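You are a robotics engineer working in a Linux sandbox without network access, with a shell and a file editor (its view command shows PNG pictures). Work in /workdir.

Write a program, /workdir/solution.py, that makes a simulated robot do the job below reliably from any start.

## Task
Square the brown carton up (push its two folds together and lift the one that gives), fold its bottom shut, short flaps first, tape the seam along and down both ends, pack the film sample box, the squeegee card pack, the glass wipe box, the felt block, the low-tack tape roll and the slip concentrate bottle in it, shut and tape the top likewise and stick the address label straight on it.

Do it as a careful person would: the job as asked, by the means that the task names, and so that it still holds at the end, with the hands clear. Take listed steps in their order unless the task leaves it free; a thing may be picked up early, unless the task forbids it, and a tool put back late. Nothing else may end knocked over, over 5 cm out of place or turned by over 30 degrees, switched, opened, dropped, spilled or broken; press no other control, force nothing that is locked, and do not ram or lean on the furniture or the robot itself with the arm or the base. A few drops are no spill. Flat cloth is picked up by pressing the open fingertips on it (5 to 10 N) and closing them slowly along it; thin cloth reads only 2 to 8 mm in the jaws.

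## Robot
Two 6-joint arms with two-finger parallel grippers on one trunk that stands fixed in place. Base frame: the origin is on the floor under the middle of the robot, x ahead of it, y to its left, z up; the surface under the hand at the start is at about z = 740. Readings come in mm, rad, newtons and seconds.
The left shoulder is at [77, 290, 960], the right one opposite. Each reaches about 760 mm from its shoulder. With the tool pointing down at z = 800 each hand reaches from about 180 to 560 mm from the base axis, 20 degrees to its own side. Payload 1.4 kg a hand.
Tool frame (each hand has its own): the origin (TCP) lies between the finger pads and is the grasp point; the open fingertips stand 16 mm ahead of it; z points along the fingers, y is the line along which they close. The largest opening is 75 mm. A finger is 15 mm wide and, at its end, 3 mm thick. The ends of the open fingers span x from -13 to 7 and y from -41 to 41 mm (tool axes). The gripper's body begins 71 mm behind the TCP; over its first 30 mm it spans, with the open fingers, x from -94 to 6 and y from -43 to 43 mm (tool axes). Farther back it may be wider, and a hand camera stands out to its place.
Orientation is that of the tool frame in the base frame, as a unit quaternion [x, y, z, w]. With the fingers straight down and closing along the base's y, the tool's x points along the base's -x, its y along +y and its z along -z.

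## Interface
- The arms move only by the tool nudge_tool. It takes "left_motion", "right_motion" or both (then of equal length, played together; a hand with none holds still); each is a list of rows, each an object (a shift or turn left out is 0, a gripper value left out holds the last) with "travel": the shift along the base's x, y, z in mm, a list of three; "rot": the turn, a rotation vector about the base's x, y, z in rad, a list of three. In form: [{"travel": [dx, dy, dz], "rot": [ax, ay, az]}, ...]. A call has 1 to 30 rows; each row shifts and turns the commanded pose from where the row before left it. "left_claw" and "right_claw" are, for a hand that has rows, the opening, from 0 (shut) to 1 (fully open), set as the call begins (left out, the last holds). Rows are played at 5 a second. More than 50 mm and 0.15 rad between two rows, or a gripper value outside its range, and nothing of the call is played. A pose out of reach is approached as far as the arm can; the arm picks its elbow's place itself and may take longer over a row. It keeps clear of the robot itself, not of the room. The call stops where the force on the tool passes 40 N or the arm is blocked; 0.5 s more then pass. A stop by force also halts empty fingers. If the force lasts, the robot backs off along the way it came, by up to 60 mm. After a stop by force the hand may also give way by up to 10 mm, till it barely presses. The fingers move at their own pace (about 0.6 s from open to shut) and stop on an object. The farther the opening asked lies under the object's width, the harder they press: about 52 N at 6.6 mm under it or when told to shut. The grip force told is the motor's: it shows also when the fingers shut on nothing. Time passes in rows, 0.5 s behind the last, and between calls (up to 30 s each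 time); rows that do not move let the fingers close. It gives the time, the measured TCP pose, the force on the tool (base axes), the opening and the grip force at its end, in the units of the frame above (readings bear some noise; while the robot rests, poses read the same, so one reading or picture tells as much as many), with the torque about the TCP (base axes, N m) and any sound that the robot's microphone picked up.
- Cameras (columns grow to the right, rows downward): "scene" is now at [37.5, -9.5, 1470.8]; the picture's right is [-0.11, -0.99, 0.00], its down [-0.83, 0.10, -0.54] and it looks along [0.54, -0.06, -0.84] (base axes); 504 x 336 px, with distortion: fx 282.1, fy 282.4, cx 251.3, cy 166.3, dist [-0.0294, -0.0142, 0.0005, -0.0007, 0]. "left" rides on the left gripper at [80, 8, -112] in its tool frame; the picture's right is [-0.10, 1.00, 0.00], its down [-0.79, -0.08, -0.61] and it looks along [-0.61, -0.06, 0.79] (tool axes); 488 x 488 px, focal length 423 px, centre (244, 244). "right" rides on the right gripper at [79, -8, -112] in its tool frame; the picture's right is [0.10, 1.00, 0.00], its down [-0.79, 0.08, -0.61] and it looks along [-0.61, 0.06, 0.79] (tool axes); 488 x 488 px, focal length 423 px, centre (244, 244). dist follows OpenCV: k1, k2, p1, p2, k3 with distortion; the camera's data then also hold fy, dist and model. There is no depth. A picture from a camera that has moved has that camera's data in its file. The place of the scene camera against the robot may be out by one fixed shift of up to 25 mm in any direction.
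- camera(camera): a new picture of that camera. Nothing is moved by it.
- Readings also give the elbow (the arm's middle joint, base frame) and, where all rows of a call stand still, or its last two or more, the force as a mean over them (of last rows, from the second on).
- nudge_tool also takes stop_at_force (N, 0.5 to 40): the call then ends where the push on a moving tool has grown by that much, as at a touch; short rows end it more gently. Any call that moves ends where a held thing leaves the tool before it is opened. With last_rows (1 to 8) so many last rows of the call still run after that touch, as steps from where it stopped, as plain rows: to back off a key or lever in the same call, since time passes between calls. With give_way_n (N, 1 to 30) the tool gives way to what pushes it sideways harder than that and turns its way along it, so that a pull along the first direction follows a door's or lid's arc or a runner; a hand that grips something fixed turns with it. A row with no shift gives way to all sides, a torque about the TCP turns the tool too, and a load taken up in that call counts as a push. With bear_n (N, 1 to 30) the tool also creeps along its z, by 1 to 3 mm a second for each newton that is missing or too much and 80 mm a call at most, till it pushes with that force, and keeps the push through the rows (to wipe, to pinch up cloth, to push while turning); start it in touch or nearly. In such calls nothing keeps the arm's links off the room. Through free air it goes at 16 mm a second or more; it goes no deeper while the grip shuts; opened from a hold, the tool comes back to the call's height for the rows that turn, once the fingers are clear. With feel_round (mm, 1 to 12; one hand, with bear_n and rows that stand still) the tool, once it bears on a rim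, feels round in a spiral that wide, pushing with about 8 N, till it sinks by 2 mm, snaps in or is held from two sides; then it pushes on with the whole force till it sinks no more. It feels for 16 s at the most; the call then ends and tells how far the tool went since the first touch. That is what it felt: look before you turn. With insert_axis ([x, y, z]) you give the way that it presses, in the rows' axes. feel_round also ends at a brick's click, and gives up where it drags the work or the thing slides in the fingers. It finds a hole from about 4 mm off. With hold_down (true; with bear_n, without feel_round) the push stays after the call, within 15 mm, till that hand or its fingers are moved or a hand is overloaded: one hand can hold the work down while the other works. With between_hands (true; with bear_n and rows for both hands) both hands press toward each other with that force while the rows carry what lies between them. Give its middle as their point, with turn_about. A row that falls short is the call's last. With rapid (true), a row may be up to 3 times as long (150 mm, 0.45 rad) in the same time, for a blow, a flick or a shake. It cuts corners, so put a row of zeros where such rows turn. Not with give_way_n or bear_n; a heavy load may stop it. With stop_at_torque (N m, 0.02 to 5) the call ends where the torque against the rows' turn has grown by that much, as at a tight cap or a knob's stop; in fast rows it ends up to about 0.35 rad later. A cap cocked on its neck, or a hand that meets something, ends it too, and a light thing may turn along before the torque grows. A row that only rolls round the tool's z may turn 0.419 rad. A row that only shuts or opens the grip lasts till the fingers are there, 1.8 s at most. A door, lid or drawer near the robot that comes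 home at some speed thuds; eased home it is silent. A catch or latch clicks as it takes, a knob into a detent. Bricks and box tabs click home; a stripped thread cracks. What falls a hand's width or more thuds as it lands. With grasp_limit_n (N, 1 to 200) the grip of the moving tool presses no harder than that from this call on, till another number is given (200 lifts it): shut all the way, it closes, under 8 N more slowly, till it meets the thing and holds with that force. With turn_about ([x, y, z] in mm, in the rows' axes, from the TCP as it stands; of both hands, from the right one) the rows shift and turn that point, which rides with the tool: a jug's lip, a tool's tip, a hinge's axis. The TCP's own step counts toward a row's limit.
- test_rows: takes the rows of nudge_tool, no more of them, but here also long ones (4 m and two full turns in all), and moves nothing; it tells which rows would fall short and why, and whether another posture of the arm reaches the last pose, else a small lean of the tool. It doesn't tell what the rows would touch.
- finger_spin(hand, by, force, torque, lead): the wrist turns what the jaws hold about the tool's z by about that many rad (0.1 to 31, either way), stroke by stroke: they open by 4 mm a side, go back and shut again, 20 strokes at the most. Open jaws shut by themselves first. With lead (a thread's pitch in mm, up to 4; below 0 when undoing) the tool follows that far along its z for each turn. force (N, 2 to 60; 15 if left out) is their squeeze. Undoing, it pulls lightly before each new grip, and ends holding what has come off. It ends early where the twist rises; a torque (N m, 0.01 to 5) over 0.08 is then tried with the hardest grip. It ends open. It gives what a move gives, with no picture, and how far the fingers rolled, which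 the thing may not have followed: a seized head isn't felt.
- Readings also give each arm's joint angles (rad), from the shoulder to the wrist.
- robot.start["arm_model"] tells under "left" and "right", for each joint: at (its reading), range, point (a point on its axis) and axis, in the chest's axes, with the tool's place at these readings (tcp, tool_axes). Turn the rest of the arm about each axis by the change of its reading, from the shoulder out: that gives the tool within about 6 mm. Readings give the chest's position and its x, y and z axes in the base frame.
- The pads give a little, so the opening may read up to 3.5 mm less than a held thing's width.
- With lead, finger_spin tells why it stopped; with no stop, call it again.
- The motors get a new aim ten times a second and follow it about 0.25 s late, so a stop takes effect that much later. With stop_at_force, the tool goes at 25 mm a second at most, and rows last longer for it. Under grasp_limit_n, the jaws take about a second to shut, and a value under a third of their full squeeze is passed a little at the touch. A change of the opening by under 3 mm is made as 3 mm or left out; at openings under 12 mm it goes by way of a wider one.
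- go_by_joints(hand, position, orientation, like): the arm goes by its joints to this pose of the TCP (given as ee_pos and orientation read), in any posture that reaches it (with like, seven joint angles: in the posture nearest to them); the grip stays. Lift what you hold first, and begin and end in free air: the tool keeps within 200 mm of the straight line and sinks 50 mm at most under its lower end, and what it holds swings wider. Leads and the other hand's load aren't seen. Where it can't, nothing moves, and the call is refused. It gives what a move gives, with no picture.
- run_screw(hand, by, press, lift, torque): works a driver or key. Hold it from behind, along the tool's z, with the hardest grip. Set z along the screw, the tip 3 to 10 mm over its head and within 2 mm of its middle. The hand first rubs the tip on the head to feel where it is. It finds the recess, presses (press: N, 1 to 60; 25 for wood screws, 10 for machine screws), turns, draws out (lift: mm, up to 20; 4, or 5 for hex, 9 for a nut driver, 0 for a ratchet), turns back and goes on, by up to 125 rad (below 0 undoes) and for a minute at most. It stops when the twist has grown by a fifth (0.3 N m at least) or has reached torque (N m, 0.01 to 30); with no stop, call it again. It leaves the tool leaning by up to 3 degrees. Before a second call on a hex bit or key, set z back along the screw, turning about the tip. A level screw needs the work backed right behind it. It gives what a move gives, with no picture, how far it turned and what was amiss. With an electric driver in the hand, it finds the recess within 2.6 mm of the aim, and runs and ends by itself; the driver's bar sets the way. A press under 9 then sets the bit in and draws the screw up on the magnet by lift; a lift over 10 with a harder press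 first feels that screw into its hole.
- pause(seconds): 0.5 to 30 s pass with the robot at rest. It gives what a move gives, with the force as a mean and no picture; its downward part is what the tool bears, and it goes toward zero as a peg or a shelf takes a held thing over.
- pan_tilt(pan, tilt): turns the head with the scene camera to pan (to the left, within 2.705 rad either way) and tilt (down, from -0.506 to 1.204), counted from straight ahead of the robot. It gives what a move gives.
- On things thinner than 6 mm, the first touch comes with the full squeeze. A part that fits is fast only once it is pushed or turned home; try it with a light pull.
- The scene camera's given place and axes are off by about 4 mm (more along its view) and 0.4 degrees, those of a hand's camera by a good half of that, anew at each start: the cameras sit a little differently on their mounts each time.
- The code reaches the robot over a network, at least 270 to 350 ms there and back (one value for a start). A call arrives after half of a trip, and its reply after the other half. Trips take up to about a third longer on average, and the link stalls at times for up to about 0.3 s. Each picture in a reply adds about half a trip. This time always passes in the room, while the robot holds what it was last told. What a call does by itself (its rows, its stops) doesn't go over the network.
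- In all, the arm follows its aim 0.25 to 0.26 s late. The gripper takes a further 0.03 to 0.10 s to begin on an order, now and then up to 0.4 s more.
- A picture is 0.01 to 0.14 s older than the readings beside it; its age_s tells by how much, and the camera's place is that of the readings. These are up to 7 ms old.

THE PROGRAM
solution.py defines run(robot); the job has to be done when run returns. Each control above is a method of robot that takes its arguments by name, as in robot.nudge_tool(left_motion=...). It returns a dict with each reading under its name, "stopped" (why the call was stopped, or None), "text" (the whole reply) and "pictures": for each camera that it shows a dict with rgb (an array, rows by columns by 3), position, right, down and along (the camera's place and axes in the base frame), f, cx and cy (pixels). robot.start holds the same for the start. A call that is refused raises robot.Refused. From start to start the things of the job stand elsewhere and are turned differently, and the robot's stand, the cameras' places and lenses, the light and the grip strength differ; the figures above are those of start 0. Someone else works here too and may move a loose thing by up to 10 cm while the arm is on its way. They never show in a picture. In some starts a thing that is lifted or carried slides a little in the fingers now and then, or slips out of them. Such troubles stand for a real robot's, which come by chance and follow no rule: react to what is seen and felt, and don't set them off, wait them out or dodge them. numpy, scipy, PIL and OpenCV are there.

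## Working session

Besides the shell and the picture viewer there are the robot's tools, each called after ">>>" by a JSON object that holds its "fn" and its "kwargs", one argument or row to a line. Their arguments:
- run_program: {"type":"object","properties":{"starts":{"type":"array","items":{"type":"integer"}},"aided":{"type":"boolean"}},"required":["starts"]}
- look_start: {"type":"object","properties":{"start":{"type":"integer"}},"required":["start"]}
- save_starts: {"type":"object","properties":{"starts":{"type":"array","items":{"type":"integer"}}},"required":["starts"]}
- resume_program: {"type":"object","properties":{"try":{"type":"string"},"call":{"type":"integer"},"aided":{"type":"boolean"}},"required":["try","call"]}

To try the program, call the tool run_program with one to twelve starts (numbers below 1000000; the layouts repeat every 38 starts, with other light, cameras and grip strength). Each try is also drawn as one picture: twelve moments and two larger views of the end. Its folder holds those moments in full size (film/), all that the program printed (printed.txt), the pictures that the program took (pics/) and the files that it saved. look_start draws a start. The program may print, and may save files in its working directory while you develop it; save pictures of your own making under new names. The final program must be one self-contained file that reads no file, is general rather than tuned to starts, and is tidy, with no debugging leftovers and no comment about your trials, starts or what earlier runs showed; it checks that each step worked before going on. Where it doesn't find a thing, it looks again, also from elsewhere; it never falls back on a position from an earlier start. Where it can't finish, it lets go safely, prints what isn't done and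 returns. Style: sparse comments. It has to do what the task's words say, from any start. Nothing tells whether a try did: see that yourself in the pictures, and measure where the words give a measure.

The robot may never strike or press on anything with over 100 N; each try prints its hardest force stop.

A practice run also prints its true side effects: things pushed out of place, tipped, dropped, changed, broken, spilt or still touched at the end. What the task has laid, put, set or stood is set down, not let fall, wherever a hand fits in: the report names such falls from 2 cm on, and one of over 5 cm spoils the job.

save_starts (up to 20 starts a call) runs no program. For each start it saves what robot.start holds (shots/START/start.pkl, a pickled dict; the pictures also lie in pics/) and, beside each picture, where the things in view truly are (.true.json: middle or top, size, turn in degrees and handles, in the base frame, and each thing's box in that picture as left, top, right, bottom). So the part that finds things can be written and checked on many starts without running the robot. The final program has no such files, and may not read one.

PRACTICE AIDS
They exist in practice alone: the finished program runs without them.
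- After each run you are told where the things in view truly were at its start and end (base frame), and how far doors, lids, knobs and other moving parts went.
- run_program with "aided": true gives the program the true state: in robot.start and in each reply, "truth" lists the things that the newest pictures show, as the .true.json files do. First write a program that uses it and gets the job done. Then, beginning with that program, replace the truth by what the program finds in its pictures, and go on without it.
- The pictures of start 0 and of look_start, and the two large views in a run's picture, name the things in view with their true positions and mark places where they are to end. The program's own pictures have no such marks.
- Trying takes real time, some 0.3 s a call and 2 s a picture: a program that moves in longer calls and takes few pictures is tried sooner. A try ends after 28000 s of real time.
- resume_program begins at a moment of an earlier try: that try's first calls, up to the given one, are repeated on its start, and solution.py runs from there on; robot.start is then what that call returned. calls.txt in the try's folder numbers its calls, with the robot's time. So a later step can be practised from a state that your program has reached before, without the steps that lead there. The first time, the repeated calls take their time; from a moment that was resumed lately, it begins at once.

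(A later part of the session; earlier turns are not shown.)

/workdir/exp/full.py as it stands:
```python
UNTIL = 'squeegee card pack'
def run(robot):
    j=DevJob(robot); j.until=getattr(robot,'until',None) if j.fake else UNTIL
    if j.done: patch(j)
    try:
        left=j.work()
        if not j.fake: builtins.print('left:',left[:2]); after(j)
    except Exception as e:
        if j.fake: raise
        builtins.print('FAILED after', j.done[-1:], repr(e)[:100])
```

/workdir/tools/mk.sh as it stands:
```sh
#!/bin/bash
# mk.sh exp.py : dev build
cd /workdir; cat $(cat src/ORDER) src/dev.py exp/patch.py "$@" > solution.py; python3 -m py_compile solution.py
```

```bash
cd /workdir; export OMP_NUM_THREADS=1; tools/e <<'E'
sub('geom', "import contextlib\nimport itertools", "import contextlib\nimport functools\nimport itertools")
sub('geom', "from scipy import ndimage, optimize", "from scipy import ndimage")
E
grep -n "optimize\." tools/*.py src/*.py | head -3
for r in 130 117 73 75 97 106; do U='turn it over' python3 tools/dry.py $(ls runs/081_start$r/ck_*fold-and-tape-the-bottom.pkl) 2>&1 | grep -E "clasps|choose|margin|dry:|TROUBLE|Error" | cut -c1-150; done
```

```text
tools/fitcal.py:51:            o=optimize.least_squares(f,x,loss='cauchy',f_scale=fs); x=o.x
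   clasps [(18, [0.0, -0.71, 0.71], 45), (12, [0.0, 0.85, 0.52], 65)]
   clasps [(18, [0.0, -0.71, 0.71], 45), (12, [0.0, 0.85, 0.52], 65)]
   choose lay the carton down [12.1]
   choose stand the carton up [17.1, 'left', 25, 30, 0]
dry: 15 calls, 40 s sim, 4.3 s cpu
   clasps [(18, [0.0, -0.71, 0.71], 45), (12, [0.0, 0.85, 0.52], 65)]
   clasps [(18, [0.0, -0.71, 0.71], 45), (12, [0.0, 0.85, 0.52], 65)]
   choose lay the carton down [11.9]
   choose stand the carton up [21.0, 'left', 15, 15, 0]
dry: 17 calls, 44 s sim, 1.9 s cpu
   clasps [(18, [0.0, -0.71, 0.71], 45), (12, [0.0, 0.85, 0.52], 65)]
   clasps [(18, [0.0, -0.71, 0.71], 45), (12, [0.0, 0.85, 0.52], 65)]
   choose lay the carton down [12.0]
   choose stand the carton up [17.1, 'left', 25, 30, 0]
dry: 15 calls, 40 s sim, 2.2 s cpu
   clasps [(18, [0.0, -0.71, 0.71], 45), (13, [0.0, 0.85, 0.52], 65)]
   clasps [(18, [0.0, -0.71, 0.71], 45), (13, [0.0, 0.85, 0.52], 65)]
   choose lay the carton down [12.6]
   choose stand the carton up [21.6, 'left', 25, 15, 0]
dry: 15 calls, 40 s sim, 2.9 s cpu
   clasps [(18, [0.0, -0.71, 0.71], 45), (13, [0.0, 0.85, 0.52], 65)]
   clasps [(18, [0.0, -0.71, 0.71], 45), (13, [0.0, 0.85, 0.52], 65)]
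   choose lay the carton down [13.2]
   choose stand the carton up [17.1, 'left', 25, 30, 0]
dry: 15 calls, 40 s sim, 2.2 s cpu
   clasps [(18, [0.0, -0.71, 0.71], 45), (13, [0.0, 0.85, 0.52], 65)]
   clasps [(18, [0.0, -0.71, 0.71], 45), (13, [0.0, 0.85, 0.52], 65)]
   choose lay the carton down [12.8]
   choose stand the carton up [17.1, 'left', 25, 30, 0]
dry: 15 calls, 40 s sim, 2.2 s cpu
```

```bash
cd /workdir; for r in 73 75 97 106 103 70 74 76 83; do grep -B2 -m1 "choose lay the carton" runs/081_start$r/log.txt | tr '\n' ' ' | sed 's/  */ /g' | cut -c1-250; echo; done; grep "CK fold and tape the bottom" runs/081_start{130,117,75}/log.txt; sed -i "s/^UNTIL.*/UNTIL = 'turn it over'/" exp/full.py; tools/mk.sh exp/full.py
```

```text
 clasps [(18, [0.0, -0.71, 0.71], 45), (6, [0.29, -0.79, 0.54], 45)] clasps [(18, [0.0, -0.71, 0.71], 45), (-1, [0.0, 0.95, 0.32], 25)] choose lay the carton down [5.8] 

 clasps [(18, [0.0, -0.71, 0.71], 45), (13, [0.27, -0.73, 0.63], 55)] clasps [(18, [0.0, -0.71, 0.71], 45), (11, [0.0, 0.84, 0.54], 45)] choose lay the carton down [12.5] 

 clasps [(18, [0.0, -0.71, 0.71], 45), (12, [0.29, -0.79, 0.54], 45)] clasps [(18, [0.0, -0.71, 0.71], 45), (6, [0.0, 0.9, 0.44], 35)] choose lay the carton down [11.7] 

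 clasps [(18, [0.0, -0.71, 0.71], 45), (6, [0.0, 0.9, 0.44], 35)] clasps [(18, [0.0, -0.71, 0.71], 45), (6, [0.0, 0.9, 0.44], 35)] choose lay the carton down [6.1] 

 clasps [(18, [0.0, -0.71, 0.71], 45), (13, [0.27, -0.73, 0.63], 55)] clasps [(18, [0.0, -0.71, 0.71], 45), (11, [0.0, 0.84, 0.54], 45)] choose lay the carton down [12.5] 

 clasps [(18, [0.0, -0.71, 0.71], 45), (17, [0.0, 0.78, 0.63], 55)] clasps [(18, [0.0, -0.71, 0.71], 45), (17, [0.0, 0.78, 0.63], 55)] choose lay the carton down [17.2] 

 clasps [(18, [0.0, -0.71, 0.71], 45), (17, [0.0, 0.78, 0.63], 55)] clasps [(18, [0.0, -0.71, 0.71], 45), (17, [0.0, 0.78, 0.63], 55)] choose lay the carton down [17.2] 

 clasps [(18, [0.0, -0.71, 0.71], 45), (13, [0.27, -0.73, 0.63], 55)] clasps [(18, [0.0, -0.71, 0.71], 45), (12, [0.0, 0.84, 0.54], 45)] choose lay the carton down [12.5] 

 clasps [(18, [0.0, -0.71, 0.71], 45), (13, [0.27, -0.73, 0.63], 55)] clasps [(18, [0.0, -0.71, 0.71], 45), (10, [0.0, 0.84, 0.54], 45)] choose lay the carton down [12.5] 

runs/081_start130/log.txt:CK fold and tape the bottom 876s call +417 cpu 100
runs/081_start117/log.txt:CK fold and tape the bottom 676s call +313 cpu 56
runs/081_start75/log.txt:CK fold and tape the bottom 708s call +326 cpu 78
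```

>>> {"fn": "resume_program", "kwargs": {
  "try": "081_start117",
  "call": 313,
  "aided": true
}}

```text
start 117: the program ran to its end; ended at 727 s after 22 calls; force stops 0; side effects: none; picture: runs/098_start117/film.png
truly, at the start (base frame, mm): film sample box middle [553.0, 242.0, 758.0], turned 75.0 degrees; brown carton inside top [449.0, 1.0, 818.0], turned -96.0 degrees; squeegee card pack middle [699.0, 427.0, 749.0], turned 20.0 degrees; glass wipe box middle [424.0, 176.0, 754.0], turned -72.0 degrees; felt block middle [541.0, 425.0, 752.0], turned 23.0 degrees; low-tack tape roll middle [647.0, 230.0, 749.0], turned 164.0 degrees; slip concentrate bottle middle [445.0, 307.0, 775.0], turned -88.0 degrees; address label middle [784.0, -308.0, 815.0], turned -99.0 degrees; brown carton back bottom flap middle [389.0, -144.0, 751.0], turned to 0.0 degrees (shut 90.0, open 0.0); brown carton front bottom flap middle [405.0, 5.0, 742.0], turned to 0.0 degrees (shut 90.0, open 0.0); brown carton left bottom flap middle [412.0, 40.0, 748.0], turned to 0.0 degrees (shut 90.0, open 0.0); brown carton back wall middle [478.0, -153.0, 751.0], turned to 178.0 degrees (shut 90.0, open 0.0); brown carton left wall middle [497.0, 31.0, 748.0], turned to 2.0 degrees (shut 90.0, open 0.0); brown carton back top flap middle [566.0, -162.0, 751.0], turned to 0.0 degrees (shut 90.0, open 0.0); brown carton front top flap middle [582.0, -13.0, 742.0], turned to 0.0 degrees (shut 90.0, open 0.0); brown carton left top flap middle [581.0, 22.0, 748.0], turned to 0.0 degrees (shut 90.0, open 0.0)
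truly, at the end (base frame, mm): brown carton middle [480.0, 116.0, 792.0], turned -33.0 degrees; brown carton inside top [439.0, 52.0, 748.0], turned -33.0 degrees; squeegee card pack middle [699.0, 427.0, 749.0], turned 20.0 degrees; glass wipe box middle [678.0, 330.0, 754.0], turned 3.0 degrees; felt block middle [541.0, 425.0, 752.0], turned 23.0 degrees; low-tack tape roll middle [647.0, 230.0, 749.0], turned 164.0 degrees; slip concentrate bottle middle [445.0, 307.0, 775.0], turned -88.0 degrees; address label middle [784.0, -308.0, 815.0], turned -99.0 degrees; brown carton front top flap middle [481.0, 118.0, 881.0], turned to -2.7 degrees (shut 90.0, open 0.0); brown carton left top flap middle [344.0, 112.0, 877.0], turned to -0.6 degrees (shut 90.0, open 0.0); brown carton right top flap middle [533.0, -8.0, 877.0], turned to 1.1 degrees (shut 90.0, open 0.0); brown carton back top flap middle [398.0, -13.0, 881.0], turned to 1.2 degrees (shut 90.0, open 0.0); brown carton left wall middle [345.0, 111.0, 792.0], turned to 89.8 degrees (shut 90.0, open 0.0); brown carton front bottom flap middle [460.0, 84.0, 742.0], turned to 90.2 degrees (shut 90.0, open 0.0); brown carton right wall middle [533.0, -9.0, 792.0], turned to 89.8 degrees (shut 90.0, open 0.0); brown carton back wall middle [398.0, -14.0, 792.0], turned to 90.2 degrees (shut 90.0, open 0.0)
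truly, parts that move: brown carton back bottom flap turns from 90 (shut) to 0 (open) degrees: 0 at the start, -12.8 to 90.4 on the way, 90.2 at the end; brown carton front bottom flap turns from 90 (shut) to 0 (open) degrees: 0 at the start, 0 to 90.7 on the way, 90.2 at the end; brown carton left bottom flap turns from 90 (shut) to 0 (open) degrees: 0 at the start, 0 to 99.7 on the way, 89.8 at the end; brown carton back wall turns from 90 (shut) to 0 (open) degrees: 178 at the start, 45 to 178 on the way, 90.2 at the end; brown carton left wall turns from 90 (shut) to 0 (open) degrees: 2 at the start, 2 to 135 on the way, 89.8 at the end; brown carton back top flap turns from 90 (shut) to 0 (open) degrees: 0 at the start, -0.2 to 3.9 on the way, 1.2 at the end; brown carton front top flap turns from 90 (shut) to 0 (open) degrees: 0 at the start, -12.7 to 5.8 on the way, -2.7 at the end; brown carton left top flap turns from 90 (shut) to 0 (open) degrees: 0 at the start, -0.6 to 6 on the way, -0.6 at the end
left: ['glass wipe box', 'low-tack tape roll']
```

```bash
cd /workdir; cut -c1-190 runs/098_start117/log.txt | head -30
```

```text
resume /workdir/runs/081_start117/ck_675.8_-0.827_203.1_trouble.pkl
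   clasps [(18, [0.0, -0.71, 0.71], 45), (12, [0.0, 0.85, 0.52], 65)]
   clasps [(18, [0.0, -0.71, 0.71], 45), (12, [0.0, 0.85, 0.52], 65)]
   choose lay the carton down [11.9]
survey v1 681s 0.87 0.99 65 at 487,-86,866 y-40 sh89 | err [ 0 -1  0] r[0 0 0] sh-0
   clasped 688s box 481,-88,867 yaw-41 sh90 Bb90 Fb90 Lb90 | l e-1,0,-3 F-7,5,-1 r e-1,1,0 F8,-6,-1 
   tips [ 8 -3 14] [13  2 26] 694s box 574,-87,871 yaw-71 z-0.76,-0.25,-0.60 sh90 Bb90 Fb90 Lb89 | l e8,-3,13 F-3,10,3 r e13,2,26 F4,-9,5 
survey v2 698s 0.93 0.98 77 at 558,-91,818 y-74 sh89 | err [1 1 0] r[0 0 0] sh-0
survey v2 698s 0.76 0.96 54 at 511,-99,866 y-73 sh89 | err [-46  -8  48] r[ 25 -86   1] sh-0
survey v2 698s 0.93 0.98 77 at 558,-91,818 y-74 sh89 | err [1 1 0] r[0 0 0] sh-0
   choose stand the carton up [21.6, 'left', 25, 15, 0]
survey v3 707s 0.93 0.99 49 at 557,-91,818 y-74 sh89 | err [0 0 0] r[0 0 0] sh-0
   pinched w2.6 715s box 542,-94,825 yaw-73 z-0.94,-0.29,0.16 sh90 Fb90 Lb89 Ft-12 | l e3,-1,10 F0,1,2 r e0,0,-3 F0,-1,-3 
   path 720s box 426,39,816 yaw-32 z-0.04,-0.10,0.99 sh90 Fb90 Lb89 Ft-5 | l e-1,-3,-3 F0,0,-1 r e0,0,-4 F1,-1,-3 
   down 723s box 438,50,794 yaw-33 z-0.02,-0.03,1.00 sh90 Fb90 Lb89 Ft-2 | l e-1,-6,4 F0,-1,1 r e0,0,-4 F0,-1,-3 
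   open 724s box 439,51,792 yaw-33 sh90 Fb90 Lb89 Ft-2 | l e-1,-3,0 F0,-1,0 r e0,0,-4 F0,-1,-3 
survey v4 726s 0.78 0.98 83 at 443,53,794 y-31 sh89 | err [-2  0  2] r[0 0 1] sh-0
survey v4 726s 0.12 0.37 -35 at 578,-61,818 y-66 sh89 | err [ 133 -115   26] r[ 59 -70 -27] sh-0
CK turn it over 726s call +22 cpu 5
```

>>> {"fn": "resume_program", "kwargs": {
  "try": "081_start75",
  "call": 326,
  "aided": true
}}

```text
start 75: the program ran to its end; ended at 760 s after 23 calls; force stops 0; side effects: none; picture: runs/099_start75/film.png
truly, at the start (base frame, mm): brown carton middle [437.0, -88.0, 742.0], turned -119.0 degrees; film sample box middle [518.0, 99.0, 758.0], turned 15.0 degrees; brown carton inside top [398.0, -66.0, 818.0], turned -119.0 degrees; squeegee card pack middle [639.0, 229.0, 749.0], turned 61.0 degrees; glass wipe box middle [327.0, 260.0, 754.0], turned -162.0 degrees; felt block middle [286.0, 91.0, 752.0], turned 51.0 degrees; low-tack tape roll middle [449.0, 305.0, 749.0], turned 93.0 degrees; slip concentrate bottle middle [390.0, 120.0, 775.0], turned 106.0 degrees; brown carton back bottom flap middle [288.0, -176.0, 751.0], turned to 0.0 degrees (shut 90.0, open 0.0); brown carton left bottom flap middle [380.0, -16.0, 748.0], turned to 0.0 degrees (shut 90.0, open 0.0); brown carton front bottom flap middle [359.0, -45.0, 742.0], turned to 0.0 degrees (shut 90.0, open 0.0); brown carton back wall middle [365.0, -219.0, 751.0], turned to 178.0 degrees (shut 90.0, open 0.0); brown carton left wall middle [454.0, -57.0, 748.0], turned to 2.0 degrees (shut 90.0, open 0.0); brown carton back top flap middle [443.0, -262.0, 751.0], turned to 0.0 degrees (shut 90.0, open 0.0); brown carton front top flap middle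 [515.0, -130.0, 742.0], turned to 0.0 degrees (shut 90.0, open 0.0); brown carton left top flap middle [529.0, -98.0, 748.0], turned to 0.0 degrees (shut 90.0, open 0.0)
truly, at the end (base frame, mm): brown carton middle [429.0, 107.0, 792.0], turned -38.0 degrees; film sample box middle [432.0, 420.0, 758.0], turned 16.0 degrees; brown carton inside top [381.0, 47.0, 748.0], turned -38.0 degrees; squeegee card pack middle [558.0, 328.0, 749.0], turned 32.0 degrees; glass wipe box middle [327.0, 260.0, 754.0], turned -162.0 degrees; felt block middle [285.0, 446.0, 752.0], turned 34.0 degrees; low-tack tape roll middle [449.0, 305.0, 749.0], turned 93.0 degrees; slip concentrate bottle middle [325.0, 361.0, 775.0], turned 148.0 degrees; address label middle [696.0, -379.0, 815.0], turned -108.0 degrees; brown carton front top flap middle [430.0, 109.0, 881.0], turned to -3.3 degrees (shut 90.0, open 0.0); brown carton left top flap middle [295.0, 115.0, 877.0], turned to -1.3 degrees (shut 90.0, open 0.0); brown carton right top flap middle [470.0, -23.0, 877.0], turned to 1.4 degrees (shut 90.0, open 0.0); brown carton back top flap middle [337.0, -15.0, 881.0], turned to 1.2 degrees (shut 90.0, open 0.0); brown carton left wall middle [295.0, 115.0, 792.0], turned to 88.2 degrees (shut 90.0, open 0.0); brown carton front bottom flap middle [405.0, 77.0, 742.0], turned to 90.2 degrees (shut 90.0, open 0.0); brown carton right wall middle [471.0, -24.0, 792.0], turned to 88.2 degrees (shut 90.0, open 0.0)
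truly, parts that move: brown carton back bottom flap turns from 90 (shut) to 0 (open) degrees: 0 at the start, 0 to 0 on the way, 0 at the end; brown carton left bottom flap turns from 90 (shut) to 0 (open) degrees: 0 at the start, 0 to 90 on the way, 89.9 at the end; brown carton front bottom flap turns from 90 (shut) to 0 (open) degrees: 0 at the start, 0 to 90.2 on the way, 90.2 at the end; brown carton back wall turns from 90 (shut) to 0 (open) degrees: 178 at the start, 91.8 to 178 on the way, 91.8 at the end; brown carton left wall turns from 90 (shut) to 0 (open) degrees: 2 at the start, 2 to 88.2 on the way, 88.2 at the end; brown carton back top flap turns from 90 (shut) to 0 (open) degrees: 0 at the start, 0 to 1.3 on the way, 1.2 at the end; brown carton front top flap turns from 90 (shut) to 0 (open) degrees: 0 at the start, -14.2 to 0 on the way, -3.3 at the end; brown carton left top flap turns from 90 (shut) to 0 (open) degrees: 0 at the start, -1.3 to 1 on the way, -1.3 at the end
left: ['glass wipe box', 'low-tack tape roll']
```

```bash
cd /workdir; cut -c1-170 runs/099_start75/log.txt | sed -n 2,9p; sed -i "s/^UNTIL.*/UNTIL = None/" exp/full.py; tools/mk.sh exp/full.py; export OMP_NUM_THREADS=1; python3 tools/dry.py 18 2>&1 | tail -3
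```

```text
   clasps [(18, [0.0, -0.71, 0.71], 45), (13, [0.0, 0.85, 0.52], 65)]
   clasps [(18, [0.0, -0.71, 0.71], 45), (13, [0.0, 0.85, 0.52], 65)]
   choose lay the carton down [12.6]
survey v1 713s 0.92 0.99 80 at 419,-95,866 y-42 sh88 | err [ 1 -1  0] r[0 0 0] sh1
   clasped 722s box 419,-95,866 yaw-42 sh88 Fb90 Lb90 Rb96 | l e0,3,-2 F-9,8,1 r e-2,2,0 F7,-6,-1 
   tips [12 -1 11] [ 5 -1  6] 727s box 485,-104,828 yaw-74 z-0.96,-0.27,-0.10 sh88 Fb90 Lb89 Rb95 | l e13,0,10 F-3,12,4 r e5,-1,6 F1,-12,3 
survey v2 731s 0.95 0.98 91 at 476,-102,818 y-73 sh88 | err [0 2 0] r[0 0 0] sh1
survey v2 731s 0.40 0.93 34 at 425,-115,866 y-66 sh88 | err [-52 -11  48] r[ 31 -85   6] sh1
CK address label 1125s cpu 70
CK clear the hands 1130s cpu 70
dry: 459 calls, 1130 s sim, 70.5 s cpu
```

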